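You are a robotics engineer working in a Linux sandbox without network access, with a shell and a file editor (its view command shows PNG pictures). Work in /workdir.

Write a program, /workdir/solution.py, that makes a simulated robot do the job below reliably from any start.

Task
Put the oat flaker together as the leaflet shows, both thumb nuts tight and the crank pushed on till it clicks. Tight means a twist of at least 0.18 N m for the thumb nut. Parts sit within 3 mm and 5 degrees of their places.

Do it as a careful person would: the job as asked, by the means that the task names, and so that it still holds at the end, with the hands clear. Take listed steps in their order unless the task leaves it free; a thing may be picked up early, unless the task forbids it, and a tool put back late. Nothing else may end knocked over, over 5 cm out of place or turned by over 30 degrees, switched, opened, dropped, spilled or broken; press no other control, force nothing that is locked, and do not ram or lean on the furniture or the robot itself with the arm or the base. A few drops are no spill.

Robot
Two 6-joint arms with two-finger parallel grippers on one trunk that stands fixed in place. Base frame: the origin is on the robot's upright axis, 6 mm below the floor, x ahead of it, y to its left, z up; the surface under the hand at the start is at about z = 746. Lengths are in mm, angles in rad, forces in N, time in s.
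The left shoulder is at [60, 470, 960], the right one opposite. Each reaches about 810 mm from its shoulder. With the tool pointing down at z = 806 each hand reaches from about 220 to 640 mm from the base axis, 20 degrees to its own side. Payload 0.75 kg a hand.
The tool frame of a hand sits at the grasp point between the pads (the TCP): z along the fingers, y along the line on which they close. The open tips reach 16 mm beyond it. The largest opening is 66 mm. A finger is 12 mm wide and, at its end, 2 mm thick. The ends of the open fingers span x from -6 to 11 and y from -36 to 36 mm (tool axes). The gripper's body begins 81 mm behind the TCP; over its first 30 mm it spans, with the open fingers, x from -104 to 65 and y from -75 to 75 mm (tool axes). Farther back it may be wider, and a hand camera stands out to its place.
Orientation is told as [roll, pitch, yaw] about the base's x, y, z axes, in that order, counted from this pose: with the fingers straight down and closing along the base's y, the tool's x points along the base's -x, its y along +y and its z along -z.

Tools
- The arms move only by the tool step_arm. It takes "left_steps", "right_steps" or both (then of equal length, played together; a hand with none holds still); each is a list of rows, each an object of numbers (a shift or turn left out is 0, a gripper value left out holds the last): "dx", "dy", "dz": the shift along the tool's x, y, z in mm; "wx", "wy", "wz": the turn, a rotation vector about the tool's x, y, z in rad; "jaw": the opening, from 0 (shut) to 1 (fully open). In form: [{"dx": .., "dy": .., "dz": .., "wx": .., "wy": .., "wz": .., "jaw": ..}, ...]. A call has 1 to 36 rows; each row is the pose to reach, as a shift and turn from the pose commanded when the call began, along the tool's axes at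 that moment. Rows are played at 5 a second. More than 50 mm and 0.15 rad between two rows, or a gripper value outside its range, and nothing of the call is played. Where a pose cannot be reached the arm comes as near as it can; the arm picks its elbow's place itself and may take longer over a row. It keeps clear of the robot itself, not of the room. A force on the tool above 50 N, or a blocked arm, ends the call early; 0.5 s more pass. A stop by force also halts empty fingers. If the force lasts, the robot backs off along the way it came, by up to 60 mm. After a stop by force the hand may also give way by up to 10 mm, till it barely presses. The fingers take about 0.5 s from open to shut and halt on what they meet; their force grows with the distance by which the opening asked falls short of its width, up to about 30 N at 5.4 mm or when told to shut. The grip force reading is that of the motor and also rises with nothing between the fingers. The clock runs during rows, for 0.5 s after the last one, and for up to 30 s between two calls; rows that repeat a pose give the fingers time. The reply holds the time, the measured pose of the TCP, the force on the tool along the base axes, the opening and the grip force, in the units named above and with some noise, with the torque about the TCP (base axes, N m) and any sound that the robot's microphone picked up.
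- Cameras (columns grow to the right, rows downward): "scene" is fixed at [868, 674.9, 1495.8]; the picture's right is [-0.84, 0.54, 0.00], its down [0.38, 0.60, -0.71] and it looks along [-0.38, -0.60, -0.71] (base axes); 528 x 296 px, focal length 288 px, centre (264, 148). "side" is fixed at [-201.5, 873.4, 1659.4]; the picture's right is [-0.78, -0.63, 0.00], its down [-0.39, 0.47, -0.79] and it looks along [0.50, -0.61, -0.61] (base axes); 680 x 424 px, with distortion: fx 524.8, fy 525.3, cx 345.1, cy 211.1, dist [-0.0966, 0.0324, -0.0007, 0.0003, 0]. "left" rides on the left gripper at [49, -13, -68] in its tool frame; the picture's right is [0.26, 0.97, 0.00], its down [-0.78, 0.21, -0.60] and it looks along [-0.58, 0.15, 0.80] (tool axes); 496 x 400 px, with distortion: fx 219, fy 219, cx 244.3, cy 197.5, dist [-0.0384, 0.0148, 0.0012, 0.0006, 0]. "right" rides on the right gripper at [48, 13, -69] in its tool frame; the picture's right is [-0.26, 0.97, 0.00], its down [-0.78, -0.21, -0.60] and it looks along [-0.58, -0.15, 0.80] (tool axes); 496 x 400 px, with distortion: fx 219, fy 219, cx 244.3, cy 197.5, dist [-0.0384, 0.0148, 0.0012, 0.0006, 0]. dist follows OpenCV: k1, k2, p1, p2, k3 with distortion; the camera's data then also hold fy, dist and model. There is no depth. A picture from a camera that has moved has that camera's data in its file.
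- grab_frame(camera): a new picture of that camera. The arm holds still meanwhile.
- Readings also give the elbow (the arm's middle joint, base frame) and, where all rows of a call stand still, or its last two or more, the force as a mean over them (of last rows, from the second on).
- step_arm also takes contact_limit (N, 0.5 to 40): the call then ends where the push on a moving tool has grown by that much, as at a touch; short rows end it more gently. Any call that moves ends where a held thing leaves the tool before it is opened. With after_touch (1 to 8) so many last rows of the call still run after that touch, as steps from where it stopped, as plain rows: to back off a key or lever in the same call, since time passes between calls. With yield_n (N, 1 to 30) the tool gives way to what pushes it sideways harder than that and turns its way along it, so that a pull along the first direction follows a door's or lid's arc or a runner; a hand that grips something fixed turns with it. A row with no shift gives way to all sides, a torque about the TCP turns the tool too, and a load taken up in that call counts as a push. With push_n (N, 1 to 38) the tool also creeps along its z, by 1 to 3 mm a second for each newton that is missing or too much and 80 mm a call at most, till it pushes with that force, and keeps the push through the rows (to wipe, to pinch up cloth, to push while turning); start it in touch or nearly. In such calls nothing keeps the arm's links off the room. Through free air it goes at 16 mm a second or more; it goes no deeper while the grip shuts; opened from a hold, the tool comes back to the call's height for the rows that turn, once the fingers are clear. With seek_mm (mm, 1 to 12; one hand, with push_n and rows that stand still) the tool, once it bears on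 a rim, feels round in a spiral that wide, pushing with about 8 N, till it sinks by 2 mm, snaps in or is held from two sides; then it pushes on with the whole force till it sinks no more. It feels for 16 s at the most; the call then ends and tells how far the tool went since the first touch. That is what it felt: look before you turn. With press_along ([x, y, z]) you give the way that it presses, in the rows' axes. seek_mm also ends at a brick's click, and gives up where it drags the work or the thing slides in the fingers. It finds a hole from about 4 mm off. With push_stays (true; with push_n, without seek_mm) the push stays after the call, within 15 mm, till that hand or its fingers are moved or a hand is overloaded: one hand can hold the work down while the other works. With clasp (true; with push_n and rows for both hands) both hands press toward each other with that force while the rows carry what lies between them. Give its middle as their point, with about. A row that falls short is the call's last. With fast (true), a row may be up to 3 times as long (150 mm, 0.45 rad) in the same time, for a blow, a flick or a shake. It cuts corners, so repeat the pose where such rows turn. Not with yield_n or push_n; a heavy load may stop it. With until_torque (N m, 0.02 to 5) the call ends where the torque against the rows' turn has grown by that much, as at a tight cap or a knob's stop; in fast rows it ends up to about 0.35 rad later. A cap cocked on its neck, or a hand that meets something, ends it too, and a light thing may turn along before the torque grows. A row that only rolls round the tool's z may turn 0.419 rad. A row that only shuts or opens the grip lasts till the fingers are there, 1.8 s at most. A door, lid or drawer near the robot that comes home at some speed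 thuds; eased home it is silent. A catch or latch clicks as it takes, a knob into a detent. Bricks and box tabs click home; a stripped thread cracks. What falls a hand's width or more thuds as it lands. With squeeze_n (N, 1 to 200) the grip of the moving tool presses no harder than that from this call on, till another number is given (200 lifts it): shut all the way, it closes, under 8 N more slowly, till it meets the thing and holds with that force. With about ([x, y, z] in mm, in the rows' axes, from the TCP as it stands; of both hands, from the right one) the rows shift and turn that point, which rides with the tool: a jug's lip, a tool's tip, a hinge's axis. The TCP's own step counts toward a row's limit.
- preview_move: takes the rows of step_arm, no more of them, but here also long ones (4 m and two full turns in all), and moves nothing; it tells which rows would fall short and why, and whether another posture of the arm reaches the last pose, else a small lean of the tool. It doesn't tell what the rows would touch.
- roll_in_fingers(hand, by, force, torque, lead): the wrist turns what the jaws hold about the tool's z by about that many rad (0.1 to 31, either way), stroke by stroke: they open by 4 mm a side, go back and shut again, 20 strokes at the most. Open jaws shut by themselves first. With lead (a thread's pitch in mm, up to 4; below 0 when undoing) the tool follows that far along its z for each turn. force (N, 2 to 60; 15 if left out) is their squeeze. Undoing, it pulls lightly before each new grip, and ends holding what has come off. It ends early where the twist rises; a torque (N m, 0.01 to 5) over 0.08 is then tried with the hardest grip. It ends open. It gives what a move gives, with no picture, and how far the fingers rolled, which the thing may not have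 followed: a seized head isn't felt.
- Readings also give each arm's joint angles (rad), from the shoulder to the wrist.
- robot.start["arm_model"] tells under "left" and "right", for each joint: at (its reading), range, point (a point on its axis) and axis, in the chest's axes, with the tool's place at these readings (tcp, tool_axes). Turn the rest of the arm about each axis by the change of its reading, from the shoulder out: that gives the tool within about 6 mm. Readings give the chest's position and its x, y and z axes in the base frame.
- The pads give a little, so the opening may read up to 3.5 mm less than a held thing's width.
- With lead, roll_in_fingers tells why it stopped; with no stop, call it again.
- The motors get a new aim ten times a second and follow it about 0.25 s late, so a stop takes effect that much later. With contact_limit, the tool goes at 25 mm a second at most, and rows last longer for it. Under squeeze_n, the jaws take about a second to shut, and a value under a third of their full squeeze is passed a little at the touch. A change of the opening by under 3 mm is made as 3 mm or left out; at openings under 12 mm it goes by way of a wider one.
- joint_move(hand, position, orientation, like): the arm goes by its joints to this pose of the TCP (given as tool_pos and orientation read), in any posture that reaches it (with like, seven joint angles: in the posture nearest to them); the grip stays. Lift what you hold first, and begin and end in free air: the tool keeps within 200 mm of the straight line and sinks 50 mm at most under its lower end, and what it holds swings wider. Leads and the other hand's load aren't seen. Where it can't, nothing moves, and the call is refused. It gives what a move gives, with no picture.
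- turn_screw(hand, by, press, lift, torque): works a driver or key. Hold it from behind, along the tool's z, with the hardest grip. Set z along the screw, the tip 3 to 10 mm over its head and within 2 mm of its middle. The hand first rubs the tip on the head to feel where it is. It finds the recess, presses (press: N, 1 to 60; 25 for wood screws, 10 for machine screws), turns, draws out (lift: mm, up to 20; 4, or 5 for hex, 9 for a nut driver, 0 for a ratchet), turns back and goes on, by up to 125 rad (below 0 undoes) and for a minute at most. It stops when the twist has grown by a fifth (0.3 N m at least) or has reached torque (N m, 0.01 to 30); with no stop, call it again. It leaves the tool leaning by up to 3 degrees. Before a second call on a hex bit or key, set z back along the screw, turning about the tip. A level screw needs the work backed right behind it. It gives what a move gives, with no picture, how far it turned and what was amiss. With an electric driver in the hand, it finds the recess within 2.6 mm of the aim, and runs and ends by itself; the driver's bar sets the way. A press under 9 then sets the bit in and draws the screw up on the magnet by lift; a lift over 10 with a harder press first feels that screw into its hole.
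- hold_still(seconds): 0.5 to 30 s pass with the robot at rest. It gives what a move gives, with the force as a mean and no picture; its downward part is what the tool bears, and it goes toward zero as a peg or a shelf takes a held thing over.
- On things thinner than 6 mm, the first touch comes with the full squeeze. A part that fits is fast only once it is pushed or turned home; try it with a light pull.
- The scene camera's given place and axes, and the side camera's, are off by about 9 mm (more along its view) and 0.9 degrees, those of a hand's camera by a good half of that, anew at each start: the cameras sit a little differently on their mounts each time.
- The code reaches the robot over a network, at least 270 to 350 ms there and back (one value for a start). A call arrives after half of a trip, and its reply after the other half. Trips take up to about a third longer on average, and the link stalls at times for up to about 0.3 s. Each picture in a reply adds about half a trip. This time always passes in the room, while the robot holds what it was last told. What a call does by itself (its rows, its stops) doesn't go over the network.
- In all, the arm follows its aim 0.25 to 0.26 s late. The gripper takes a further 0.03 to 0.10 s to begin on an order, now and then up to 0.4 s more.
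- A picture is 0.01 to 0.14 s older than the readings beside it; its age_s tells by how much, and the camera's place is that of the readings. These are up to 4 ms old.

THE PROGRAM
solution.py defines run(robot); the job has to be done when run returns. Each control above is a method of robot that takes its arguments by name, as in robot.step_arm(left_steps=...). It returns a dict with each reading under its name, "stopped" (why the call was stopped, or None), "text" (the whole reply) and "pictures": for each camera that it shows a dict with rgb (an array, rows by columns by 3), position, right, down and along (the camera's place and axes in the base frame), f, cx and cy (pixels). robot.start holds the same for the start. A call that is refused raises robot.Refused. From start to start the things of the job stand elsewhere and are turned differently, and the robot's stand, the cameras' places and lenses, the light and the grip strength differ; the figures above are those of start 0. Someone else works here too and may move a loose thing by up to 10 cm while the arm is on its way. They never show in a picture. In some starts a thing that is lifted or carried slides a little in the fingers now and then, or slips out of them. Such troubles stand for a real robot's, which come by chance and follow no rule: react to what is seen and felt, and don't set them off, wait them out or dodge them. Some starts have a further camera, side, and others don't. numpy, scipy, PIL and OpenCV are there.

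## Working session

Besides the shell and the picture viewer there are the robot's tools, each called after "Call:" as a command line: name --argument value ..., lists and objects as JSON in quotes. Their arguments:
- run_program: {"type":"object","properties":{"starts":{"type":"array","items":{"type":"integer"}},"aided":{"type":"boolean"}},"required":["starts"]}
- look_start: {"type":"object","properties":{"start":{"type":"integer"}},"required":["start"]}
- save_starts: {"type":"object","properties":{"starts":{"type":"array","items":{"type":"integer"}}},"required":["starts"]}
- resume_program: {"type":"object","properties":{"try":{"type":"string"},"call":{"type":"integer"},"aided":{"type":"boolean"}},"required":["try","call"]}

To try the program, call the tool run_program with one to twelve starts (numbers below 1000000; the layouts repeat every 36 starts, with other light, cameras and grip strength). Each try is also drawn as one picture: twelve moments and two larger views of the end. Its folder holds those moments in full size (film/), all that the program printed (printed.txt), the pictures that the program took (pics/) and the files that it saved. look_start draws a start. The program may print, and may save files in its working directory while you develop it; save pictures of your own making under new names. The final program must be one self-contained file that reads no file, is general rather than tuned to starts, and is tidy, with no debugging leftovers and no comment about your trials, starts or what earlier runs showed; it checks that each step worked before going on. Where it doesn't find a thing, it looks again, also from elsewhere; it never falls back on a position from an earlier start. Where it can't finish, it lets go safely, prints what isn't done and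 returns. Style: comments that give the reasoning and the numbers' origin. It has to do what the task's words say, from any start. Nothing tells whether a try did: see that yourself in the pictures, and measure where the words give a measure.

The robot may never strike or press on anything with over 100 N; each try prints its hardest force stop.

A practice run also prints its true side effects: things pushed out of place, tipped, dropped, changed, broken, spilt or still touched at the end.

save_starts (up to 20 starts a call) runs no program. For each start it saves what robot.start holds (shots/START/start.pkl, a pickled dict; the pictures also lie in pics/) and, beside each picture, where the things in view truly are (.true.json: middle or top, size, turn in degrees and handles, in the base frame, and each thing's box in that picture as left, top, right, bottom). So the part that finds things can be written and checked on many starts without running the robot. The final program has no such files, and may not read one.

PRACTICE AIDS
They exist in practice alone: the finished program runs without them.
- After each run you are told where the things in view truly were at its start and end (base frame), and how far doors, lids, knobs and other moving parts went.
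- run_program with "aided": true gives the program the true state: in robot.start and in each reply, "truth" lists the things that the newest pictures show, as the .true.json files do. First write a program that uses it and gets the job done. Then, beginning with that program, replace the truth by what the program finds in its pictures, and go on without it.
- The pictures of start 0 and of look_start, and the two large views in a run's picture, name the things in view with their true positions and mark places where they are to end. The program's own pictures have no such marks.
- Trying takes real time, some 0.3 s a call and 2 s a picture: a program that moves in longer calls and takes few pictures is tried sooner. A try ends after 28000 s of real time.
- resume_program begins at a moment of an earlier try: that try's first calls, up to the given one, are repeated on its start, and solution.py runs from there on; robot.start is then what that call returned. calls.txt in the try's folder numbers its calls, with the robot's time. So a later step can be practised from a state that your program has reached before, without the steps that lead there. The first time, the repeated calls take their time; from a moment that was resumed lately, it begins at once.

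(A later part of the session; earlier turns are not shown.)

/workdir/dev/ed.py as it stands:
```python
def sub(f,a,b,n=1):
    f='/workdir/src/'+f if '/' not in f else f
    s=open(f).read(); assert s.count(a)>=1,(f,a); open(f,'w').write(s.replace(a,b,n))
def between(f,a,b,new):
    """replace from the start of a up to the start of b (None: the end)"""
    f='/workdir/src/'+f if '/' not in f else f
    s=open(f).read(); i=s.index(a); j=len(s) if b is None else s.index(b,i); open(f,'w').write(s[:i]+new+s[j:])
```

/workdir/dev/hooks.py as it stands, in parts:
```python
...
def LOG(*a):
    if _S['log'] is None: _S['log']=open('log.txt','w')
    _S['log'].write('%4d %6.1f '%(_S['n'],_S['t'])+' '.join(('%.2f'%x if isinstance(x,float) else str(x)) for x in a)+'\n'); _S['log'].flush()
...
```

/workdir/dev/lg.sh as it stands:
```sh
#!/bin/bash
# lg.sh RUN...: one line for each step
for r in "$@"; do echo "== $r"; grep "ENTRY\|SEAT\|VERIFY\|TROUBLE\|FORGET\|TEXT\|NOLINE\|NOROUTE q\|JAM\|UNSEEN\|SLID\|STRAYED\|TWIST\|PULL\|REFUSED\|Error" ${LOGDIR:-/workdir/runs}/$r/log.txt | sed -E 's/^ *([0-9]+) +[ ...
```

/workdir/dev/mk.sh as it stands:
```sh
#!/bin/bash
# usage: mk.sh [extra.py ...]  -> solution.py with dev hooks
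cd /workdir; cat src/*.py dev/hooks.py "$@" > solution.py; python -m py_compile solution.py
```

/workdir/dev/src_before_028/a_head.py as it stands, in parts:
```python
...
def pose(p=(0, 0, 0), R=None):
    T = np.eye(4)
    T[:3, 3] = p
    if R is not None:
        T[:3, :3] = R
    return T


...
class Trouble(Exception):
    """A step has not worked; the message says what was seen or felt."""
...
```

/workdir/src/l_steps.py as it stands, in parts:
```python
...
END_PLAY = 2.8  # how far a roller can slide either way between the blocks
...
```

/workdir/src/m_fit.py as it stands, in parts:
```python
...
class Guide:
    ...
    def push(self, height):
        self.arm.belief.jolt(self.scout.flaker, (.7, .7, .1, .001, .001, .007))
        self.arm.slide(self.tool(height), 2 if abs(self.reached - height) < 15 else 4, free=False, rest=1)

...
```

Call:
resume_program --try "018_start7" --call 501 --aided true

```text
start 7: the program ran to its end; ended at 1748 s after 143 calls; force stops 0; side effects: none; picture: runs/030_start7/film.png
truly, at the start (base frame, mm): flaker side middle [509.0, 395.0, 799.0], turned -87.0 degrees; bearing block middle [525.0, 268.0, 752.0], turned -87.0 degrees; bearing clamp middle [417.0, 263.0, 750.0], turned -87.0 degrees; flaker side middle [512.0, 336.0, 799.0], turned -87.0 degrees; bearing block middle [528.0, 204.0, 752.0], turned -87.0 degrees; bearing clamp middle [411.0, 190.0, 750.0], turned -121.0 degrees; flake cup middle [410.0, 372.0, 768.0], turned 16.0 degrees; top plate middle [313.0, 238.0, 749.0], turned -87.0 degrees; flaker brush middle [395.0, 313.0, 799.0], turned -87.0 degrees; short roller middle [342.0, -286.0, 764.0], turned -173.0 degrees; long roller middle [416.0, -288.0, 764.0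], turned -173.0 degrees; hopper middle [538.0, -195.0, 785.0], turned 76.0 degrees; hopper lid middle [518.0, -370.0, 761.0], turned -178.0 degrees; thumb nut middle [503.0, 477.0, 746.0], turned -177.0 degrees; thumb nut middle [288.0, 387.0, 751.0], turned 179.0 degrees; crank middle [389.0, -418.0, 753.0], turned 7.0 degrees
truly, at the end (base frame, mm): flaker side middle [477.0, 71.0, 812.0], turned 93.0 degrees; bearing block middle [477.0, 71.0, 848.0], turned -87.0 degrees; bearing clamp middle [483.0, -39.0, 866.0], turned 93.0 degrees; flaker side middle [483.0, -39.0, 812.0], turned -87.0 degrees; bearing block middle [483.0, -40.0, 848.0], turned 93.0 degrees; bearing clamp middle [477.0, 70.0, 866.0], turned -86.0 degrees; flake cup middle [479.0, 16.0, 781.0], turned 66.0 degrees; top plate middle [480.0, 15.0, 881.0], turned 93.0 degrees; flaker brush middle [424.0, 95.0, 818.0], turned -7.0 degrees; short roller middle [497.0, 17.0, 853.0], turned 3.0 degrees; long roller middle [463.0, 2.0, 853.0], turned -177.0 degrees; hopper middle [480.0, 16.0, 916.0], turned 134.0 degrees; hopper lid middle [481.0, 16.0, 970.0], turned -25.0 degrees; thumb nut middle [477.0, 71.0, 896.0], turned 60.0 degrees; thumb nut middle [483.0, -39.0, 896.0], turned -12.0 degrees; crank middle [468.0, -91.0, 818.0], turned 5.0 degrees
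The oat flaker is together
```

```bash
cd /workdir; dev/lg.sh 030_start7; grep "STROKE\|PRESS\|BRACE" runs/030_start7/log.txt | cut -c1-120
```

```text
== 030_start7
504 right nut True up -1.2 aside 0.2 angle 1.8
530 TWIST True 6.46 right 22.50 13
531 right nut True up -0.9 aside 0.3 angle 2.4
e0:3.6/3.6/10.5 h1.2 555 hopper True up 1.1 aside 0.8 angle 0.2
e0:3.3/3.3/6.9 h-0.2 579 lid True up -0.1 aside 0.5 angle 1.2
e0:0.3/4.4/10.7 607 TEXT step_arm heard: snap
611 PULL True 2.08
h0.4 619 crank True up 1.0 aside 2.0 angle 1.6
e0:4.5/4.5/9.4 h1.8 643 brush True up -1.4 aside 0.1 angle 0.9
 511 1446.0 STROKE turns 6.01 twist 0.31 friction 0.10
 515 1455.1 STROKE turns 6.12 twist 0.38 friction 0.11
 519 1463.9 STROKE turns 6.23 twist 0.46 friction 0.05
 523 1473.4 STROKE turns 6.34 twist 0.36 friction 0.09
 527 1482.4 STROKE turns 6.46 twist 0.39 friction 0.03
 594 1637.5 BRACE [ 0.95  0.77 -1.58] [ 0.06 -0.99 -0.09]
 604 1655.4 PRESS 5 3.27 20.80
 605 1657.3 PRESS 8 3.17 20.80
 606 1659.2 PRESS 11 3.18 20.80
 607 1661.0 PRESS 14 1.93 20.80
```

View /workdir/runs/030_start7/film.png

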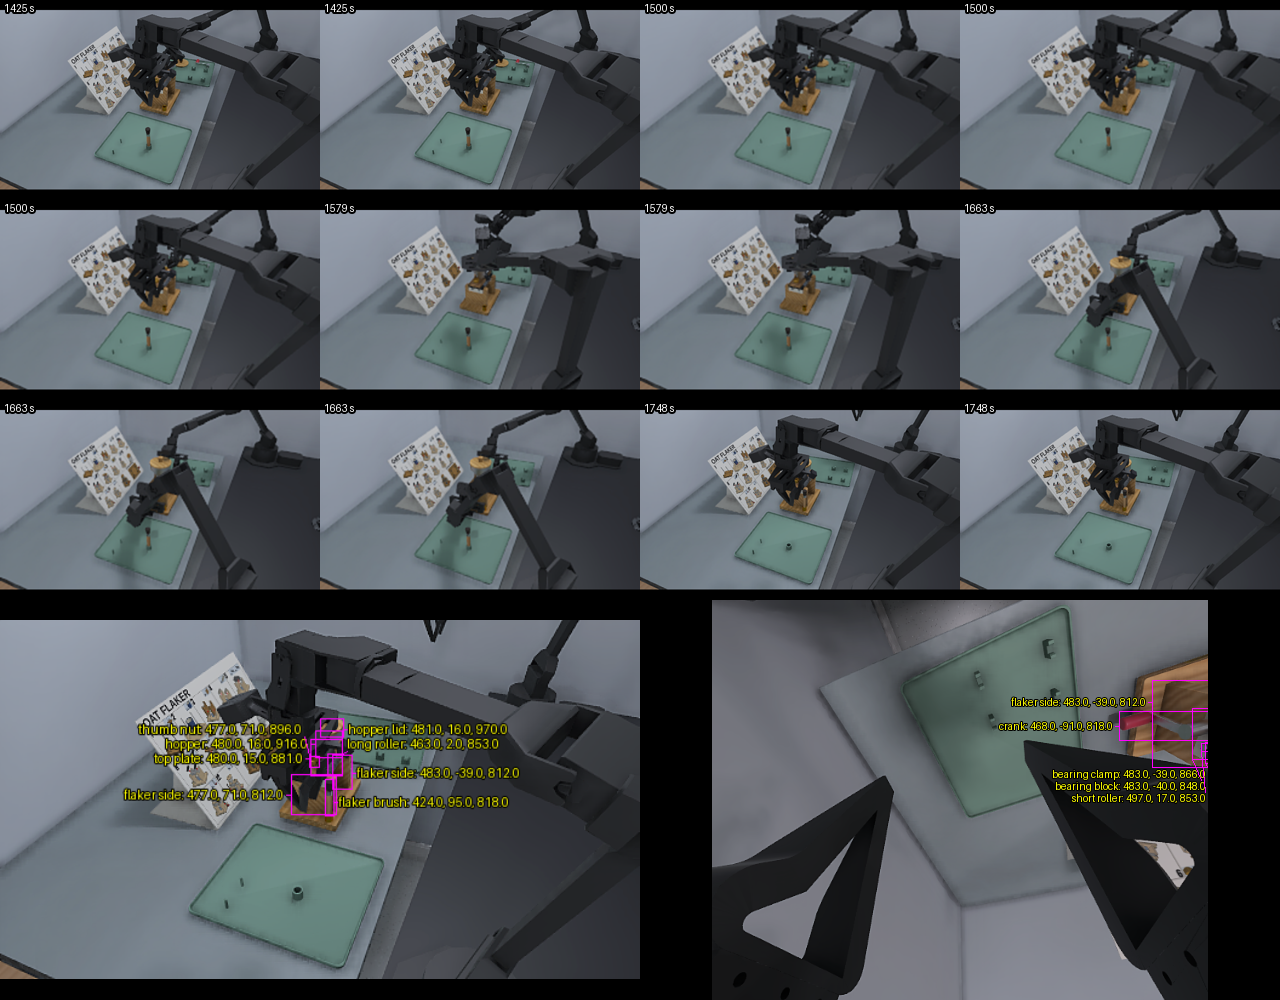

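```bash
cd /workdir/dev && python - <<'E'
from ed import *
between('o_crank.py','        # a light pull takes',"        LOG('SEAT'",'''        if not self.clicked:
            guide.push(END_PLAY + 12)  # a light pull, in case the click wasn't heard
            LOG('PULL', guide.reached)
            if guide.reached > END_PLAY + 2:
                raise Trouble("the crank doesn't click")
        # back to the middle of the roller's play
        for beyond in np.arange(0, 12, 1.5):
            if guide.reached > .4:
                guide.push(-beyond)
''')
E
cd /workdir; dev/mk.sh && echo built
```

```text
built
```

Call:
run_program --starts '[0,2,3,6,8,10,14,20,21,22,25,32]' --aided true

```text
start 0: the program ran to its end; ended at 557 s after 235 calls; force stops 0; side effects: none; picture: runs/031_start0/film.png
truly, at the start (base frame, mm): flaker side middle [587.0, 387.0, 806.0], turned -81.0 degrees; bearing block middle [622.0, 467.0, 756.0], turned 112.0 degrees; bearing clamp middle [402.0, 349.0, 759.0], turned -142.0 degrees; flaker side middle [596.0, 330.0, 806.0], turned -81.0 degrees; bearing block middle [625.0, 205.0, 760.0], turned -81.0 degrees; bearing clamp middle [487.0, 240.0, 759.0], turned 84.0 degrees; flake cup middle [479.0, 360.0, 776.0], turned -81.0 degrees; top plate middle [415.0, 216.0, 758.0], turned -81.0 degrees; flaker brush middle [486.0, 296.0, 806.0], turned -81.0 degrees; short roller middle [459.0, -298.0, 772.0], turned 178.0 degrees; long roller middle [530.0, -312.0, 772.0], turned 178.0 degrees; hopper middle [659.0, -281.0, 792.0], turned -92.0 degrees; hopper lid middle [633.0, -408.0, 769.0], turned 147.0 degrees; thumb nut middle [354.0, 437.0, 755.0], turned 75.0 degrees; thumb nut middle [450.0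, 458.0, 755.0], turned 7.0 degrees; crank middle [484.0, -432.0, 761.0], turned -2.0 degrees
truly, at the end (base frame, mm): flaker side middle [564.0, 65.0, 818.0], turned -84.0 degrees; bearing block middle [664.0, 522.0, 756.0], turned 111.0 degrees; bearing clamp middle [403.0, 349.0, 759.0], turned -142.0 degrees; flaker side middle [574.0, -41.0, 818.0], turned 95.0 degrees; bearing block middle [563.0, 65.0, 854.0], turned -84.0 degrees; bearing clamp middle [487.0, 240.0, 759.0], turned 84.0 degrees; flake cup middle [570.0, 13.0, 788.0], turned -15.0 degrees; top plate middle [415.0, 216.0, 758.0], turned -81.0 degrees; flaker brush middle [486.0, 296.0, 806.0], turned -81.0 degrees; short roller middle [459.0, -298.0, 772.0], turned 178.0 degrees; long roller middle [530.0, -312.0, 772.0], turned 178.0 degrees; hopper middle [659.0, -281.0, 792.0], turned -92.0 degrees; hopper lid middle [633.0, -408.0, 769.0], turned 147.0 degrees; thumb nut middle [354.0, 437.0, 755.0], turned 75.0 degrees; thumb nut middle [450.0, 458.0, 755.0], turned 7.0 degrees; crank middle [484.0, -432.0, 761.0], turned -2.0 degrees
Not fitted: right block, short roller, long roller, left clamp, right clamp, plate, left nut, right nut, hopper, lid, crank, brush

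start 2: the program ran to its end; ended at 1893 s after 730 calls; force stops 0; side effects: none; picture: runs/031_start2/film.png
truly, at the start (base frame, mm): flaker side middle [561.0, 251.0, 799.0], turned -99.0 degrees; bearing block middle [552.0, 127.0, 754.0], turned -99.0 degrees; bearing clamp middle [467.0, 146.0, 752.0], turned -87.0 degrees; flaker side middle [552.0, 195.0, 799.0], turned -99.0 degrees; bearing block middle [462.0, 73.0, 754.0], turned -117.0 degrees; bearing clamp middle [413.0, 25.0, 747.0], turned 82.0 degrees; flake cup middle [449.0, 259.0, 769.0], turned -99.0 degrees; top plate middle [344.0, 140.0, 751.0], turned -99.0 degrees; flaker brush middle [436.0, 195.0, 800.0], turned -99.0 degrees; short roller middle [250.0, -410.0, 765.0], turned 168.0 degrees; long roller middle [318.0, -436.0, 765.0], turned 168.0 degrees; hopper middle [466.0, -391.0, 785.0], turned -8.0 degrees; hopper lid middle [438.0, -534.0, 763.0], turned 10.0 degrees; thumb nut middle [450.0, 329.0, 748.0], turned 22.0 degrees; thumb nut middle [590.0, 306.0, 748.0], turned -150.0 degrees; crank middle [252.0, -547.0, 755.0], turned -12.0 degrees
truly, at the end (base frame, mm): flaker side middle [437.0, -80.0, 812.0], turned 82.0 degrees; bearing block middle [422.0, -185.0, 847.0], turned -99.0 degrees; bearing clamp middle [421.0, -186.0, 864.0], turned 81.0 degrees; flaker side middle [421.0, -185.0, 812.0], turned 82.0 degrees; bearing block middle [437.0, -80.0, 847.0], turned -99.0 degrees; bearing clamp middle [437.0, -80.0, 864.0], turned 81.0 degrees; flake cup middle [430.0, -132.0, 782.0], turned -61.0 degrees; top plate middle [429.0, -133.0, 879.0], turned -98.0 degrees; flaker brush middle [437.0, 196.0, 800.0], turned -98.0 degrees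; short roller middle [446.0, -136.0, 852.0], turned -9.0 degrees; long roller middle [412.0, -141.0, 852.0], turned -9.0 degrees; hopper middle [429.0, -133.0, 913.0], turned 179.0 degrees; hopper lid middle [429.0, -133.0, 965.0], turned 77.0 degrees; thumb nut middle [437.0, -80.0, 894.0], turned -39.0 degrees; thumb nut middle [421.0, -185.0, 894.0], turned 67.0 degrees; crank middle [250.0, -548.0, 755.0], turned -11.0 degrees
Not fitted: crank, brush

start 3: the program ran to its end; ended at 564 s after 237 calls; force stops 0; side effects: none; picture: runs/031_start3/film.png
truly, at the start (base frame, mm): flaker side middle [550.0, 333.0, 789.0], turned -90.0 degrees; bearing block middle [658.0, 166.0, 740.0], turned 0.0 degrees; bearing clamp middle [538.0, 202.0, 742.0], turned 130.0 degrees; flaker side middle [550.0, 276.0, 789.0], turned -90.0 degrees; bearing block middle [428.0, 187.0, 744.0], turned 91.0 degrees; bearing clamp middle [471.0, 128.0, 742.0], turned 77.0 degrees; flake cup middle [440.0, 324.0, 759.0], turned -90.0 degrees; top plate middle [355.0, 192.0, 741.0], turned -90.0 degrees; flaker brush middle [437.0, 260.0, 789.0], turned -90.0 degrees; short roller middle [364.0, -377.0, 755.0], turned 176.0 degrees; long roller middle [434.0, -393.0, 755.0], turned 176.0 degrees; hopper middle [562.0, -367.0, 775.0], turned -94.0 degrees; hopper lid middle [576.0, -519.0, 753.0], turned 132.0 degrees; thumb nut middle [576.0, 49.0, 739.0], turned -162.0 degrees; thumb nut middle [327.0, 277.0, 743.0], turned -174.0 degrees; crank middle [384.0, -511.0, 745.0], turned -4.0 degrees
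truly, at the end (base frame, mm): flaker side middle [499.0, -60.0, 801.0], turned -90.0 degrees; bearing block middle [651.0, 141.0, 740.0], turned -44.0 degrees; bearing clamp middle [538.0, 202.0, 742.0], turned 130.0 degrees; flaker side middle [499.0, -166.0, 801.0], turned 90.0 degrees; bearing block middle [498.0, -61.0, 837.0], turned 90.0 degrees; bearing clamp middle [471.0, 128.0, 742.0], turned 77.0 degrees; flake cup middle [500.0, -114.0, 772.0], turned -158.0 degrees; top plate middle [355.0, 192.0, 741.0], turned -90.0 degrees; flaker brush middle [437.0, 260.0, 789.0], turned -90.0 degrees; short roller middle [364.0, -377.0, 755.0], turned 176.0 degrees; long roller middle [434.0, -393.0, 755.0], turned 176.0 degrees; hopper middle [562.0, -367.0, 775.0], turned -94.0 degrees; hopper lid middle [576.0, -519.0, 753.0], turned 132.0 degrees; thumb nut middle [576.0, 49.0, 739.0], turned -162.0 degrees; thumb nut middle [327.0, 277.0, 743.0], turned -174.0 degrees; crank middle [384.0, -511.0, 745.0], turned -4.0 degrees
Not fitted: right block, short roller, long roller, left clamp, right clamp, plate, left nut, right nut, hopper, lid, crank, brush

start 6: the program ran to its end; ended at 5125 s after 1650 calls; force stops 0; side effects: fl tray b tipped; br tray tipped; fl tray b on the floor; fl idler on the floor; fl driver on the floor; fl crank on the floor; picture: runs/031_start6/film.png
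truly, at the start (base frame, mm): flaker side middle [633.0, 248.0, 806.0], turned -98.0 degrees; bearing block middle [626.0, 128.0, 762.0], turned -98.0 degrees; bearing clamp middle [543.0, 341.0, 755.0], turned 90.0 degrees; flaker side middle [625.0, 193.0, 806.0], turned -98.0 degrees; bearing block middle [618.0, 68.0, 762.0], turned -98.0 degrees; bearing clamp middle [533.0, 142.0, 760.0], turned 68.0 degrees; flake cup middle [537.0, 255.0, 777.0], turned -4.0 degrees; top plate middle [424.0, 136.0, 759.0], turned -98.0 degrees; flaker brush middle [513.0, 191.0, 806.0], turned -98.0 degrees; short roller middle [426.0, -357.0, 773.0], turned 176.0 degrees; long roller middle [494.0, -376.0, 773.0], turned 176.0 degrees; hopper middle [606.0, -294.0, 792.0], turned -49.0 degrees; hopper lid middle [581.0, -480.0, 770.0], turned -94.0 degrees; thumb nut middle [477.0, 278.0, 761.0], turned 140.0 degrees; thumb nut middle [382.0, 349.0, 756.0], turned -104.0 degrees; crank middle [459.0, -482.0, 763.0], turned 1.0 degrees
truly, at the end (base frame, mm): flaker side middle [557.0, -58.0, 818.0], turned 89.0 degrees; bearing block middle [557.0, -58.0, 853.0], turned -92.0 degrees; bearing clamp middle [543.0, 341.0, 755.0], turned 90.0 degrees; flaker side middle [554.0, -162.0, 818.0], turned 88.0 degrees; bearing block middle [554.0, -162.0, 853.0], turned 88.0 degrees; bearing clamp middle [531.0, 143.0, 760.0], turned 69.0 degrees; flake cup middle [556.0, -111.0, 789.0], turned -18.0 degrees; top plate middle [422.0, 136.0, 759.0], turned -97.0 degrees; flaker brush middle [510.0, 192.0, 806.0], turned -97.0 degrees; short roller middle [83.0, 544.0, 24.0], turned 83.0 degrees; long roller middle [-253.0, 558.0, 24.0], turned 33.0 degrees; hopper middle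 [-444.0, 2058.0, 57.0], turned 155.0 degrees; hopper lid middle [561.0, 745.0, 25.0], turned 123.0 degrees; thumb nut middle [474.0, 279.0, 761.0], turned 140.0 degrees; thumb nut middle [382.0, 349.0, 756.0], turned -104.0 degrees; crank middle [451.0, 788.0, 18.0], turned -88.0 degrees
Not fitted: short roller, long roller, left clamp, right clamp, plate, left nut, right nut, hopper, lid, crank, brush

start 8: the program ran to its end; ended at 1446 s after 576 calls; force stops 0; side effects: none; picture: runs/031_start8/film.png
truly, at the start (base frame, mm): flaker side middle [508.0, 402.0, 805.0], turned -73.0 degrees; bearing block middle [508.0, 492.0, 755.0], turned 103.0 degrees; bearing clamp middle [536.0, 270.0, 758.0], turned -44.0 degrees; flaker side middle [525.0, 348.0, 805.0], turned -73.0 degrees; bearing block middle [570.0, 203.0, 760.0], turned -75.0 degrees; bearing clamp middle [473.0, 198.0, 758.0], turned -73.0 degrees; flake cup middle [405.0, 360.0, 775.0], turned -73.0 degrees; top plate middle [364.0, 209.0, 757.0], turned -73.0 degrees; flaker brush middle [422.0, 298.0, 805.0], turned -73.0 degrees; short roller middle [424.0, -270.0, 771.0], turned -169.0 degrees; long roller middle [496.0, -268.0, 771.0], turned -169.0 degrees; hopper middle [582.0, -171.0, 791.0], turned 62.0 degrees; hopper lid middle [648.0, -311.0, 768.0], turned -154.0 degrees; thumb nut middle [292.0, 323.0, 760.0], turned -69.0 degrees; thumb nut middle [310.0, 449.0, 754.0], turned -76.0 degrees; crank middle [477.0, -395.0, 761.0], turned 11.0 degrees
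truly, at the end (base frame, mm): flaker side middle [414.0, 60.0, 817.0], turned -166.0 degrees; bearing block middle [517.0, 86.0, 852.0], turned -168.0 degrees; bearing clamp middle [516.0, 86.0, 869.0], turned -165.0 degrees; flaker side middle [517.0, 85.0, 817.0], turned -166.0 degrees; bearing block middle [414.0, 60.0, 852.0], turned -165.0 degrees; bearing clamp middle [413.0, 60.0, 869.0], turned 10.0 degrees; flake cup middle [464.0, 72.0, 787.0], turned -87.0 degrees; top plate middle [466.0, 73.0, 883.0], turned 14.0 degrees; flaker brush middle [422.0, 299.0, 805.0], turned -73.0 degrees; short roller middle [471.0, 57.0, 857.0], turned -76.0 degrees; long roller middle [449.0, 86.0, 857.0], turned -76.0 degrees; hopper middle [581.0, -171.0, 791.0], turned 62.0 degrees; hopper lid middle [648.0, -311.0, 768.0], turned -154.0 degrees; thumb nut middle [516.0, 86.0, 899.0], turned -107.0 degrees; thumb nut middle [543.0, -132.0, 754.0], turned -65.0 degrees; crank middle [476.0, -395.0, 761.0], turned 11.0 degrees
Not fitted: right nut, hopper, lid, crank, brush

start 10: the program ran to its end; ended at 1603 s after 642 calls; force stops 0; side effects: none; picture: runs/031_start10/film.png
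truly, at the start (base frame, mm): flaker side middle [480.0, 353.0, 792.0], turned -77.0 degrees; bearing block middle [517.0, 237.0, 748.0], turned -77.0 degrees; bearing clamp middle [417.0, 214.0, 746.0], turned -77.0 degrees; flaker side middle [493.0, 298.0, 792.0], turned -77.0 degrees; bearing block middle [535.0, 192.0, 748.0], turned -60.0 degrees; bearing clamp middle [431.0, 155.0, 746.0], turned -77.0 degrees; flake cup middle [328.0, 304.0, 763.0], turned -56.0 degrees; top plate middle [324.0, 173.0, 745.0], turned -77.0 degrees; flaker brush middle [388.0, 257.0, 793.0], turned -77.0 degrees; short roller middle [397.0, -229.0, 759.0], turned -164.0 degrees; long roller middle [468.0, -221.0, 759.0], turned -164.0 degrees; hopper middle [579.0, -154.0, 779.0], turned -74.0 degrees; hopper lid middle [641.0, -292.0, 756.0], turned 61.0 degrees; thumb nut middle [233.0, 207.0, 742.0], turned 146.0 degrees; thumb nut middle [230.0, 312.0, 744.0], turned -23.0 degrees; crank middle [460.0, -347.0, 749.0], turned 16.0 degrees
truly, at the end (base frame, mm): flaker side middle [399.0, 131.0, 804.0], turned 140.0 degrees; bearing block middle [399.0, 130.0, 839.0], turned -40.0 degrees; bearing clamp middle [399.0, 131.0, 856.0], turned -41.0 degrees; flaker side middle [478.0, 63.0, 804.0], turned 140.0 degrees; bearing block middle [478.0, 62.0, 839.0], turned 139.0 degrees; bearing clamp middle [478.0, 63.0, 856.0], turned -40.0 degrees; flake cup middle [438.0, 97.0, 775.0], turned 129.0 degrees; top plate middle [438.0, 97.0, 870.0], turned -41.0 degrees; flaker brush middle [393.0, 359.0, 793.0], turned -87.0 degrees; short roller middle [428.0, 84.0, 843.0], turned -131.0 degrees; long roller middle [439.0, 118.0, 843.0], turned -131.0 degrees; hopper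 middle [579.0, -154.0, 779.0], turned -74.0 degrees; hopper lid middle [641.0, -292.0, 756.0], turned 61.0 degrees; thumb nut middle [478.0, 63.0, 885.0], turned 161.0 degrees; thumb nut middle [508.0, -45.0, 742.0], turned 116.0 degrees; crank middle [460.0, -347.0, 749.0], turned 16.0 degrees
Not fitted: right nut, hopper, lid, crank, brush

start 14: the program ran to its end; ended at 11 s after 5 calls; force stops 0; side effects: none; picture: runs/031_start14/film.png
truly, at the start (base frame, mm): flaker side middle [447.0, 263.0, 789.0], turned -92.0 degrees; bearing block middle [449.0, 136.0, 745.0], turned 156.0 degrees; bearing clamp middle [383.0, 136.0, 743.0], turned 133.0 degrees; flaker side middle [445.0, 207.0, 789.0], turned -92.0 degrees; bearing block middle [450.0, 82.0, 745.0], turned -92.0 degrees; bearing clamp middle [348.0, 86.0, 743.0], turned -92.0 degrees; flake cup middle [338.0, 257.0, 759.0], turned -92.0 degrees; top plate middle [250.0, 131.0, 742.0], turned -92.0 degrees; flaker brush middle [333.0, 195.0, 789.0], turned -92.0 degrees; short roller middle [271.0, -390.0, 756.0], turned 180.0 degrees; long roller middle [340.0, -402.0, 756.0], turned 180.0 degrees; hopper middle [465.0, -369.0, 775.0], turned -90.0 degrees; hopper lid middle [461.0, -514.0, 753.0], turned -136.0 degrees; thumb nut middle [316.0, 345.0, 739.0], turned -138.0 degrees; thumb nut middle [569.0, 267.0, 739.0], turned -72.0 degrees; crank middle [298.0, -520.0, 746.0], turned 0.0 degrees
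truly, at the end (base frame, mm): flaker side middle [447.0, 263.0, 789.0], turned -92.0 degrees; bearing block middle [449.0, 136.0, 745.0], turned 156.0 degrees; bearing clamp middle [383.0, 136.0, 743.0], turned 133.0 degrees; flaker side middle [445.0, 207.0, 789.0], turned -92.0 degrees; bearing block middle [450.0, 82.0, 745.0], turned -92.0 degrees; bearing clamp middle [348.0, 86.0, 743.0], turned -92.0 degrees; flake cup middle [338.0, 257.0, 759.0], turned -92.0 degrees; top plate middle [250.0, 131.0, 742.0], turned -92.0 degrees; flaker brush middle [333.0, 195.0, 789.0], turned -92.0 degrees; short roller middle [271.0, -390.0, 756.0], turned 180.0 degrees; long roller middle [340.0, -402.0, 756.0], turned 180.0 degrees; hopper middle [465.0, -369.0, 775.0], turned -90.0 degrees; hopper lid middle [461.0, -514.0, 753.0], turned -136.0 degrees; thumb nut middle [316.0, 345.0, 739.0], turned -138.0 degrees; thumb nut middle [569.0, 267.0, 739.0], turned -72.0 degrees; crank middle [298.0, -520.0, 746.0], turned 0.0 degrees
the right arm finds no clear way
Not fitted: cup, left side, right side, left block, right block, short roller, long roller, left clamp, right clamp, plate, left nut, right nut, hopper, lid, crank, brush

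start 20: the program ran to its end; ended at 2164 s after 852 calls; force stops 0; side effects: none; picture: runs/031_start20/film.png
truly, at the start (base frame, mm): flaker side middle [459.0, 475.0, 798.0], turned -77.0 degrees; bearing block middle [407.0, 527.0, 747.0], turned -89.0 degrees; bearing clamp middle [393.0, 329.0, 749.0], turned -77.0 degrees; flaker side middle [472.0, 418.0, 798.0], turned -77.0 degrees; bearing block middle [497.0, 366.0, 751.0], turned -108.0 degrees; bearing clamp middle [391.0, 267.0, 749.0], turned -91.0 degrees; flake cup middle [332.0, 450.0, 767.0], turned 11.0 degrees; top plate middle [296.0, 286.0, 749.0], turned -77.0 degrees; flaker brush middle [362.0, 374.0, 798.0], turned -77.0 degrees; short roller middle [383.0, -225.0, 763.0], turned -169.0 degrees; long roller middle [457.0, -223.0, 763.0], turned -169.0 degrees; hopper middle [542.0, -152.0, 784.0], turned 160.0 degrees; hopper lid middle [583.0, -301.0, 760.0], turned -31.0 degrees; thumb nut middle [201.0, 477.0, 746.0], turned 89.0 degrees; thumb nut middle [392.0, 205.0, 746.0], turned 160.0 degrees; crank middle [438.0, -354.0, 752.0], turned 11.0 degrees
truly, at the end (base frame, mm): flaker side middle [498.0, 12.0, 810.0], turned 106.0 degrees; bearing block middle [468.0, 117.0, 847.0], turned 106.0 degrees; bearing clamp middle [498.0, 12.0, 865.0], turned 107.0 degrees; flaker side middle [468.0, 117.0, 810.0], turned 106.0 degrees; bearing block middle [498.0, 12.0, 847.0], turned -74.0 degrees; bearing clamp middle [468.0, 116.0, 865.0], turned -75.0 degrees; flake cup middle [482.0, 65.0, 780.0], turned 120.0 degrees; top plate middle [483.0, 63.0, 879.0], turned 106.0 degrees; flaker brush middle [357.0, 375.0, 798.0], turned -83.0 degrees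; short roller middle [500.0, 70.0, 851.0], turned 16.0 degrees; long roller middle [471.0, 46.0, 851.0], turned -164.0 degrees; hopper middle [483.0, 64.0, 914.0], turned -4.0 degrees; hopper lid middle [484.0, 64.0, 968.0], turned 82.0 degrees; thumb nut middle [468.0, 117.0, 895.0], turned -18.0 degrees; crank middle [499.0, -42.0, 817.0], turned 16.0 degrees; flaker frame tray middle [386.0, 360.0, 752.0], turned -77.0 degrees
Not fitted: brush

start 21: the program ran to its end; ended at 2280 s after 886 calls; force stops 0; side effects: none; picture: runs/031_start21/film.png
truly, at the start (base frame, mm): flaker side middle [584.0, 383.0, 792.0], turned -87.0 degrees; bearing block middle [587.0, 270.0, 747.0], turned 83.0 degrees; bearing clamp middle [496.0, 258.0, 746.0], turned -87.0 degrees; flaker side middle [586.0, 327.0, 792.0], turned -87.0 degrees; bearing block middle [616.0, 186.0, 747.0], turned -68.0 degrees; bearing clamp middle [487.0, 350.0, 746.0], turned -108.0 degrees; flake cup middle [392.0, 390.0, 766.0], turned 39.0 degrees; top plate middle [398.0, 235.0, 745.0], turned -87.0 degrees; flaker brush middle [475.0, 306.0, 792.0], turned -87.0 degrees; short roller middle [460.0, -316.0, 759.0], turned -168.0 degrees; long roller middle [530.0, -313.0, 759.0], turned -168.0 degrees; hopper middle [624.0, -284.0, 778.0], turned 16.0 degrees; hopper lid middle [654.0, -405.0, 756.0], turned -60.0 degrees; thumb nut middle [503.0, 471.0, 742.0], turned -178.0 degrees; thumb nut middle [628.0, 474.0, 742.0], turned -11.0 degrees; crank middle [514.0, -438.0, 748.0], turned 12.0 degrees
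truly, at the end (base frame, mm): flaker side middle [554.0, 67.0, 804.0], turned -83.0 degrees; bearing block middle [566.0, -36.0, 839.0], turned -84.0 degrees; bearing clamp middle [554.0, 68.0, 855.0], turned 97.0 degrees; flaker side middle [566.0, -36.0, 804.0], turned -83.0 degrees; bearing block middle [555.0, 68.0, 839.0], turned -84.0 degrees; bearing clamp middle [566.0, -37.0, 855.0], turned 97.0 degrees; flake cup middle [561.0, 16.0, 775.0], turned 136.0 degrees; top plate middle [560.0, 16.0, 869.0], turned 97.0 degrees; flaker brush middle [503.0, 87.0, 810.0], turned 58.0 degrees; short roller middle [576.0, 20.0, 843.0], turned 6.0 degrees; long roller middle [546.0, 1.0, 843.0], turned -174.0 degrees; hopper middle [560.0, 16.0, 902.0], turned -23.0 degrees; hopper lid middle [559.0, 17.0, 953.0], turned 51.0 degrees; thumb nut middle [554.0, 67.0, 884.0], turned -99.0 degrees; thumb nut middle [566.0, -36.0, 884.0], turned 172.0 degrees; crank middle [553.0, -87.0, 809.0], turned -174.0 degrees
The oat flaker is together

start 22: the program ran to its end; ended at 1776 s after 685 calls; force stops 0; side effects: none; picture: runs/031_start22/film.png
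truly, at the start (base frame, mm): flaker side middle [614.0, 195.0, 799.0], turned -103.0 degrees; bearing block middle [593.0, 68.0, 752.0], turned -103.0 degrees; bearing clamp middle [488.0, 93.0, 750.0], turned -103.0 degrees; flaker side middle [600.0, 137.0, 799.0], turned -103.0 degrees; bearing block middle [578.0, 5.0, 752.0], turned -103.0 degrees; bearing clamp middle [473.0, 30.0, 750.0], turned -103.0 degrees; flake cup middle [504.0, 228.0, 768.0], turned -108.0 degrees; top plate middle [381.0, 98.0, 749.0], turned -103.0 degrees; flaker brush middle [481.0, 147.0, 799.0], turned -103.0 degrees; short roller middle [240.0, -407.0, 764.0], turned 164.0 degrees; long roller middle [308.0, -438.0, 764.0], turned 164.0 degrees; hopper middle [406.0, -422.0, 785.0], turned -5.0 degrees; hopper lid middle [413.0, -572.0, 761.0], turned -106.0 degrees; thumb nut middle [706.0, 234.0, 746.0], turned -120.0 degrees; thumb nut middle [328.0, 200.0, 746.0], turned 112.0 degrees; crank middle [231.0, -548.0, 753.0], turned -16.0 degrees
truly, at the end (base frame, mm): flaker side middle [460.0, -127.0, 812.0], turned 76.0 degrees; bearing block middle [460.0, -126.0, 849.0], turned 76.0 degrees; bearing clamp middle [433.0, -235.0, 866.0], turned 76.0 degrees; flaker side middle [433.0, -234.0, 812.0], turned -104.0 degrees; bearing block middle [433.0, -234.0, 849.0], turned -102.0 degrees; bearing clamp middle [460.0, -127.0, 866.0], turned 78.0 degrees; flake cup middle [447.0, -180.0, 781.0], turned -78.0 degrees; top plate middle [446.0, -180.0, 881.0], turned -104.0 degrees; flaker brush middle [481.0, 147.0, 799.0], turned -103.0 degrees; short roller middle [463.0, -181.0, 853.0], turned 166.0 degrees; long roller middle [426.0, -190.0, 853.0], turned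 166.0 degrees; hopper middle [447.0, -180.0, 916.0], turned 74.0 degrees; hopper lid middle [446.0, -180.0, 971.0], turned 17.0 degrees; thumb nut middle [433.0, -234.0, 897.0], turned -89.0 degrees; thumb nut middle [460.0, -127.0, 897.0], turned -44.0 degrees; crank middle [232.0, -548.0, 753.0], turned -16.0 degrees
Not fitted: crank, brush

start 25: the program ran to its end; ended at 1934 s after 765 calls; force stops 0; side effects: none; picture: runs/031_start25/film.png
truly, at the start (base frame, mm): flaker side middle [619.0, 305.0, 810.0], turned -89.0 degrees; bearing block middle [632.0, 178.0, 764.0], turned -89.0 degrees; bearing clamp middle [396.0, 278.0, 762.0], turned -30.0 degrees; flaker side middle [621.0, 247.0, 810.0], turned -89.0 degrees; bearing block middle [634.0, 115.0, 764.0], turned -89.0 degrees; bearing clamp middle [519.0, 118.0, 762.0], turned 86.0 degrees; flake cup middle [505.0, 292.0, 779.0], turned -89.0 degrees; top plate middle [421.0, 153.0, 761.0], turned -89.0 degrees; flaker brush middle [504.0, 226.0, 811.0], turned -89.0 degrees; short roller middle [402.0, -320.0, 775.0], turned -177.0 degrees; long roller middle [476.0, -327.0, 775.0], turned -177.0 degrees; hopper middle [605.0, -284.0, 796.0], turned -87.0 degrees; hopper lid middle [617.0, -418.0, 772.0], turned -87.0 degrees; thumb nut middle [350.0, 114.0, 758.0], turned 119.0 degrees; thumb nut middle [570.0, 355.0, 760.0], turned 164.0 degrees; crank middle [439.0, -455.0, 765.0], turned 3.0 degrees
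truly, at the end (base frame, mm): flaker side middle [557.0, -44.0, 823.0], turned 90.0 degrees; bearing block middle [557.0, -45.0, 859.0], turned -89.0 degrees; bearing clamp middle [559.0, -154.0, 877.0], turned 90.0 degrees; flaker side middle [558.0, -154.0, 823.0], turned 91.0 degrees; bearing block middle [559.0, -153.0, 859.0], turned -89.0 degrees; bearing clamp middle [557.0, -45.0, 877.0], turned -92.0 degrees; flake cup middle [558.0, -100.0, 792.0], turned -75.0 degrees; top plate middle [558.0, -99.0, 891.0], turned -89.0 degrees; flaker brush middle [506.0, -18.0, 829.0], turned 129.0 degrees; short roller middle [575.0, -100.0, 864.0], turned 1.0 degrees; long roller middle [541.0, -112.0, 864.0], turned -179.0 degrees; hopper middle [559.0, -99.0, 926.0], turned -70.0 degrees; hopper lid middle [558.0, -98.0, 980.0], turned 19.0 degrees; thumb nut middle [557.0, -44.0, 907.0], turned 84.0 degrees; thumb nut middle [558.0, -154.0, 907.0], turned 24.0 degrees; crank middle [543.0, -205.0, 829.0], turned 3.0 degrees
The oat flaker is together

start 32: the program ran to its end; ended at 1904 s after 726 calls; force stops 0; side effects: none; picture: runs/031_start32/film.png
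truly, at the start (base frame, mm): flaker side middle [547.0, 158.0, 806.0], turned -101.0 degrees; bearing block middle [533.0, 34.0, 760.0], turned -101.0 degrees; bearing clamp middle [429.0, 54.0, 758.0], turned -101.0 degrees; flaker side middle [536.0, 102.0, 806.0], turned -101.0 degrees; bearing block middle [521.0, -28.0, 760.0], turned -101.0 degrees; bearing clamp middle [417.0, -8.0, 758.0], turned -101.0 degrees; flake cup middle [435.0, 170.0, 776.0], turned -101.0 degrees; top plate middle [324.0, 55.0, 757.0], turned -101.0 degrees; flaker brush middle [419.0, 107.0, 806.0], turned -101.0 degrees; short roller middle [243.0, -418.0, 772.0], turned 166.0 degrees; long roller middle [310.0, -447.0, 772.0], turned 166.0 degrees; hopper middle [444.0, -444.0, 792.0], turned -104.0 degrees; hopper lid middle [389.0, -581.0, 769.0], turned -55.0 degrees; thumb nut middle [640.0, 234.0, 754.0], turned -102.0 degrees; thumb nut middle [312.0, 196.0, 760.0], turned -66.0 degrees; crank middle [238.0, -556.0, 761.0], turned -14.0 degrees
truly, at the end (base frame, mm): flaker side middle [441.0, -135.0, 818.0], turned -101.0 degrees; bearing block middle [421.0, -241.0, 854.0], turned 79.0 degrees; bearing clamp middle [420.0, -240.0, 872.0], turned -101.0 degrees; flaker side middle [421.0, -240.0, 818.0], turned 79.0 degrees; bearing block middle [441.0, -134.0, 854.0], turned -101.0 degrees; bearing clamp middle [441.0, -134.0, 872.0], turned -101.0 degrees; flake cup middle [431.0, -187.0, 788.0], turned -165.0 degrees; top plate middle [431.0, -187.0, 886.0], turned 78.0 degrees; flaker brush middle [420.0, 106.0, 806.0], turned -101.0 degrees; short roller middle [447.0, -193.0, 859.0], turned 169.0 degrees; long roller middle [413.0, -193.0, 859.0], turned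 -11.0 degrees; hopper middle [431.0, -187.0, 920.0], turned 81.0 degrees; hopper lid middle [431.0, -187.0, 973.0], turned -67.0 degrees; thumb nut middle [420.0, -241.0, 902.0], turned 151.0 degrees; thumb nut middle [441.0, -135.0, 902.0], turned 51.0 degrees; crank middle [238.0, -556.0, 761.0], turned -14.0 degrees
Not fitted: crank, brush; the left nut wasn't felt to get tight
```

```bash
cd /workdir; cat > dev/tr.sh <<'E'
#!/bin/bash
# tr.sh RUN...: only what went wrong (retries, jams, troubles), repeats folded
for r in "$@"; do echo "== $r"; grep -E "ENTRY [a-z ]* [1-9] depth|TROUBLE|FORGET|TEXT|NOLINE|JAM|UNSEEN|SLID|STRAYED|TWIST False|PULL|REFUSED|Error|VERIFY.*(False|None)" /workdir/runs/$r/log.txt | grep -v "heard: snap" | sed -E 's/^ *([0-9]+) +[0-9.]+ +/\1 /; s/ +/ /g; s/\[ /[/g; s/(NOLINE).*/\1/; s/(VERIFY.*(False|None)).*/\1/; s/; the commanded pose.*//; s/TEXT step_arm //; s/TROUBLE /!/; s/ depth .*\// /; s/ of [0-9.]*$//' | awk '{n=$1; $1=""; if(seen[$0]++<2) printf "%s%s; ",n,substr($0,1,110)}END{print ""}' | cut -c1-${W:-900}; done
E
chmod +x dev/tr.sh; dev/tr.sh $(cd runs; ls -d 031_*)
```

```text
== 031_start0
84 JAM left side 123.00 109.67; 145 ENTRY right side 1 3.1; 151 ENTRY right side 2 8.3; 178 ENTRY right side 1 1.7; 188 ENTRY right side 2 1.1; 199 ENTRY right side 3 7.1; 230 FORGET block; 230 !things are not where they were; 234 !no grip takes a block to its place; 234 !no grip takes a block to its place; 
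== 031_start10
267 ENTRY long roller 1 9.0; 470 heard: thud; 472 VERIFY right nut False; 472 VERIFY right nut False; 478 FORGET nut; 478 !the right nut is not in its seat; 485 FORGET left tray; 489 FORGET brush; 641 !no grip takes a nut to its place; 641 !no grip takes a nut to its place; 
== 031_start14

== 031_start2
55 !the fingers closed to 9 mm on the cup; 84 SLID [438.82 -141.02 761.72] -8.21; 145 UNSEEN side [False, False, False]; 145 !the side doesn't sit in the fingers as it should; 147 UNSEEN side [None, None, None]; 552 ENTRY right nut 1 5.7; 694 stopped in row 6 (right hand): the held thing left the tool; 694 !the crank has left the fingers; 696 FORGET crank; 700 right hand out of reach, approached as far as the arm can: row 17 (row 17: the arm would meet the robot's bod; 700 !the right arm stopped: out of reach; 704 right hand out of reach, approached as far as the arm can: row 17 (row 17: the arm would meet the robot's bod; 704 !the right arm stopped: out of reach; 708 right hand out of reach, approached as far as the arm can: row 17 (row 17: the arm would meet the robot's bod; 712 right hand out of reach, approached as far as the arm can: row 17 (row 17: the arm would meet the robot's bo
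== 031_start20
74 SLID [485.84 58.17 758.44] 16.19; 100 JAM left side 16.94 12.50; 158 ENTRY right side 1 7.5; 162 JAM right side 79.68 75.59; 168 JAM right side 37.90 33.38; 195 UNSEEN block [None, None, None]; 205 JAM left block 42.47 37.00; 324 JAM left clamp 23.21 18.78; 377 JAM plate 5.35 0.00; 600 FORGET hopper; 600 !things are not where they were; 720 UNSEEN brush [False, False, False]; 720 !the brush doesn't sit in the fingers as it should; 722 UNSEEN brush [False, False, False]; 735 !the brush doesn't sit in the fingers as it should; 765 UNSEEN brush [False, False, None]; 795 UNSEEN brush [None, False, False]; 
== 031_start21
292 JAM left clamp 9.09 3.00; 298 JAM left clamp 7.61 3.00; 408 ENTRY left nut 1 -1.7; 419 ENTRY left nut 2 -1.4; 428 ENTRY left nut 3 5.2; 757 stopped in row 5 (left hand): the arm was blocked (hand on something outside); 758 stopped in row 4 (left hand): the arm was blocked (hand on something outside); 759 stopped in row 4 (left hand): the arm was blocked (hand on something outside); 763 stopped in row 4 (right hand): the arm was blocked (hand on something outside); 768 PULL 9.99; 768 !the crank doesn't click; 805 stopped in row 5 (right hand): the arm was blocked; 823 UNSEEN brush [False, False, False]; 823 !the brush doesn't sit in the fingers as it should; 825 UNSEEN brush [False, False, None]; 839 UNSEEN brush [None, False, False]; 839 !the brush doesn't sit in the fingers as it should; 841 UNSEEN brush [False, None, False]; 854 UNSEEN brush [False, None, False]; 856 UNSEEN brush [
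== 031_start22
120 JAM left side 128.60 118.13; 271 JAM right block 43.70 34.08; 324 FORGET clamp; 324 !things are not where they were; 435 JAM plate 9.95 0.00; 684 !no grip takes a crank to its place; 684 !no grip takes a crank to its place; 
== 031_start25
272 JAM right block 42.71 33.91; 
== 031_start3
228 !the fingers closed to 0 mm on the block; 232 FORGET block; 232 !things are not where they were; 236 !no grip takes a block to its place; 236 !no grip takes a block to its place; 
== 031_start32
137 stopped in row 9 (left hand): the held thing left the tool; 137 !the side has left the fingers; 139 FORGET side; 523 TWIST False 8.11 right 0.00 29; 556 UNSEEN nut [None, None, None, None]; 634 UNSEEN hopper [None, None, None]; 675 right hand out of reach, approached as far as the arm can: row 4 (row 4: the arm would meet the robot's body;; 675 !the right arm stopped: out of reach; 681 right hand out of reach, approached as far as the arm can: row 4 (row 4: the arm would meet the robot's body;; 681 !the right arm stopped: out of reach; 687 right hand out of reach, approached as far as the arm can: row 4 (row 4: the arm would meet the robot's body;; 693 right hand out of reach, approached as far as the arm can: row 4 (row 4: the arm would meet the robot's body;; 699 right hand out of reach, approached as far as the arm can: row 4 (row 4: the arm would meet the robot's body;; 705 right
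== 031_start6
40 FORGET hopper; 129 heard: thud; 138 heard: thud, thud; 144 heard: thud, thud, thud, thud; 199 FORGET nut; 199 !things are not where they were; 689 !no short roller is to be seen; 813 !no short roller is to be seen; 
== 031_start8
279 ENTRY long roller 1 -4.0; 289 ENTRY long roller 2 -0.9; 294 NOLINE; 294 !the right arm can't go straight there; 452 ENTRY left nut 1 -1.2; 463 ENTRY left nut 2 7.8; 562 heard: thud; 564 VERIFY right nut False; 564 VERIFY right nut False; 570 FORGET nut; 570 !the right nut is not in its seat; 575 !no grip takes a nut to its place; 575 !no grip takes a nut to its place; 
```

```bash
cd /workdir && for s in 8 10; do echo == $s; awk '/SEAT left nut/{f=1} f' runs/031_start$s/log.txt | grep -m48 "STROKE\|TRUTH\|TWIST\|match base" | grep -v "7[45][0-9].0\] yaw" | sed -E 's/^ *([0-9]+) +[0-9.]+ +/\1 /; s/ +/ /g; s/TRUTH thumb nut//; s/tilt.*//; s/ sur.*//' | tr '\n' ';' | cut -c1-2500; echo; done; grep -h TWIST runs/031_*/log.txt | cut -c12-60 | tr '\n' ';'
```

```text
== 8
467  [522.0, 81.0, 904.0] yaw -165.00 ;469  [522.0, 81.0, 904.0] yaw -165.00 ;472  [522.0, 81.0, 904.0] yaw -165.00 ;475 STROKE turns 0.33 twist -0.02 friction 0.13;477 STROKE turns 0.67 twist -0.12 friction 0.11;479 STROKE turns 1.00 twist 0.04 friction 0.09;481 STROKE turns 1.33 twist -0.13 friction 0.08;483  [521.0, 82.0, 902.0] yaw 68.00 ;485 STROKE turns 1.67 twist 0.01 friction 0.10;487 STROKE turns 2.00 twist -0.24 friction 0.10;489 STROKE turns 2.33 twist -0.13 friction 0.13;491 STROKE turns 2.67 twist -0.05 friction 0.12;493  [521.0, 82.0, 901.0] yaw -55.00 ;495 STROKE turns 3.00 twist 0.16 friction 0.10;497 STROKE turns 3.33 twist -0.06 friction 0.13;499 STROKE turns 3.67 twist -0.06 friction 0.14;501 STROKE turns 4.00 twist -0.03 friction 0.11;503  [521.0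, 82.0, 900.0] yaw -177.00 ;505 STROKE turns 4.33 twist -0.19 friction 0.14;507 STROKE turns 4.67 twist -0.10 friction 0.12;509 STROKE turns 5.00 twist -0.14 friction 0.06;511 STROKE turns 5.33 twist 0.13 friction 0.14;513  [521.0, 82.0, 899.0] yaw 62.00 ;516 STROKE turns 5.67 twist 0.77 friction 0.11;518  [522.0, 84.0, 899.0] yaw -53.00 ;520 STROKE turns 5.78 twist 0.63 friction 0.10;522  [520.0, 84.0, 899.0] yaw -72.00 ;524 STROKE turns 5.89 twist 0.52 friction 0.13;526  [518.0, 85.0, 899.0] yaw -100.00 ;528 STROKE turns 6.00 twist 0.57 friction 0.07;530  [516.0, 83.0, 899.0] yaw -107.00 ;532 STROKE turns 6.11 twist 0.31 friction 0.10;534  [516.0, 85.0, 899.0] yaw -107.00 ;538 STROKE turns 6.22 twist 0.47 friction 0.07;541 TWIST True 6.22 left 22.50 13;542  [516.0, 86.0, 899.0] yaw -107.00 ;

== 10
383  [477.0, 63.0, 890.0] yaw -68.00 ;385  [477.0, 63.0, 890.0] yaw -68.00 ;388  [477.0, 63.0, 890.0] yaw -68.00 ;391 STROKE turns 0.44 twist 0.04 friction 0.12;393 STROKE turns 0.89 twist -0.03 friction 0.11;395 STROKE turns 1.33 twist 0.09 friction 0.08;397 STROKE turns 1.78 twist 0.02 friction 0.12;399  [478.0, 63.0, 888.0] yaw 12.00 ;403 STROKE turns 2.22 twist 0.03 friction 0.14;405 STROKE turns 2.67 twist -0.05 friction 0.12;407 STROKE turns 3.11 twist 0.03 friction 0.12;409 STROKE turns 3.56 twist -0.05 friction 0.11;411  [479.0, 63.0, 887.0] yaw 93.00 ;414 STROKE turns 4.00 twist 0.04 friction 0.16;416 STROKE turns 4.44 twist -0.07 friction 0.13;418 STROKE turns 4.89 twist 0.01 friction 0.09;420 STROKE turns 5.33 twist 0.04 friction 0.14;422  [480.0, 63.0, 885.0] yaw 173.00 ;424 STROKE turns 5.78 twist -0.00 friction 0.17;426 STROKE turns 5.89 twist 0.10 friction 0.10;428 STROKE turns 6.00 twist 0.37 friction 0.10;430  [482.0, 63.0, 885.0] yaw -66.00 ;430 match base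 share 0.15 len 968 seen 0.37;432 STROKE turns 6.11 twist 0.41 friction 0.07;434  [478.0, 59.0, 885.0] yaw -106.00 ;437 STROKE turns 6.22 twist 0.43 friction 0.08;439  [480.0, 62.0, 885.0] yaw -142.00 ;441 STROKE turns 6.33 twist 0.49 friction 0.12;443  [478.0, 61.0, 885.0] yaw -168.00 ;445 STROKE turns 6.44 twist 0.48 friction 0.14;448 TWIST True 6.44 left 7.50 17;449  [478.0, 63.0, 885.0] yaw 161.00 ;451  [478.0, 63.0, 885.0] yaw 161.00 ;455  [478.0, 63.0, 885.0] yaw 161.00 ;460  [478.0, 63.0, 885.0] yaw 161.00 ;

 TWIST True 6.44 left 7.50 17; TWIST True 7.56 right 0.00 29; TWIST True 7.56 right 0.00 29; TWIST True 6.89 left 0.00 29; TWIST True 6.78 left 37.50 11; TWIST True 7.56 left 37.50 11; TWIST True 7.44 right 37.50 9; TWIST True 6.44 right 0.00 29; TWIST True 6.44 right 0.00 29; TWIST True 5.78 right 37.50 9; TWIST True 5.72 right 15.00 15; TWIST False 8.11 right 0.00 29; TWIST True 6.11 right 0.00 29; TWIST True 6.22 left 22.50 13;
```

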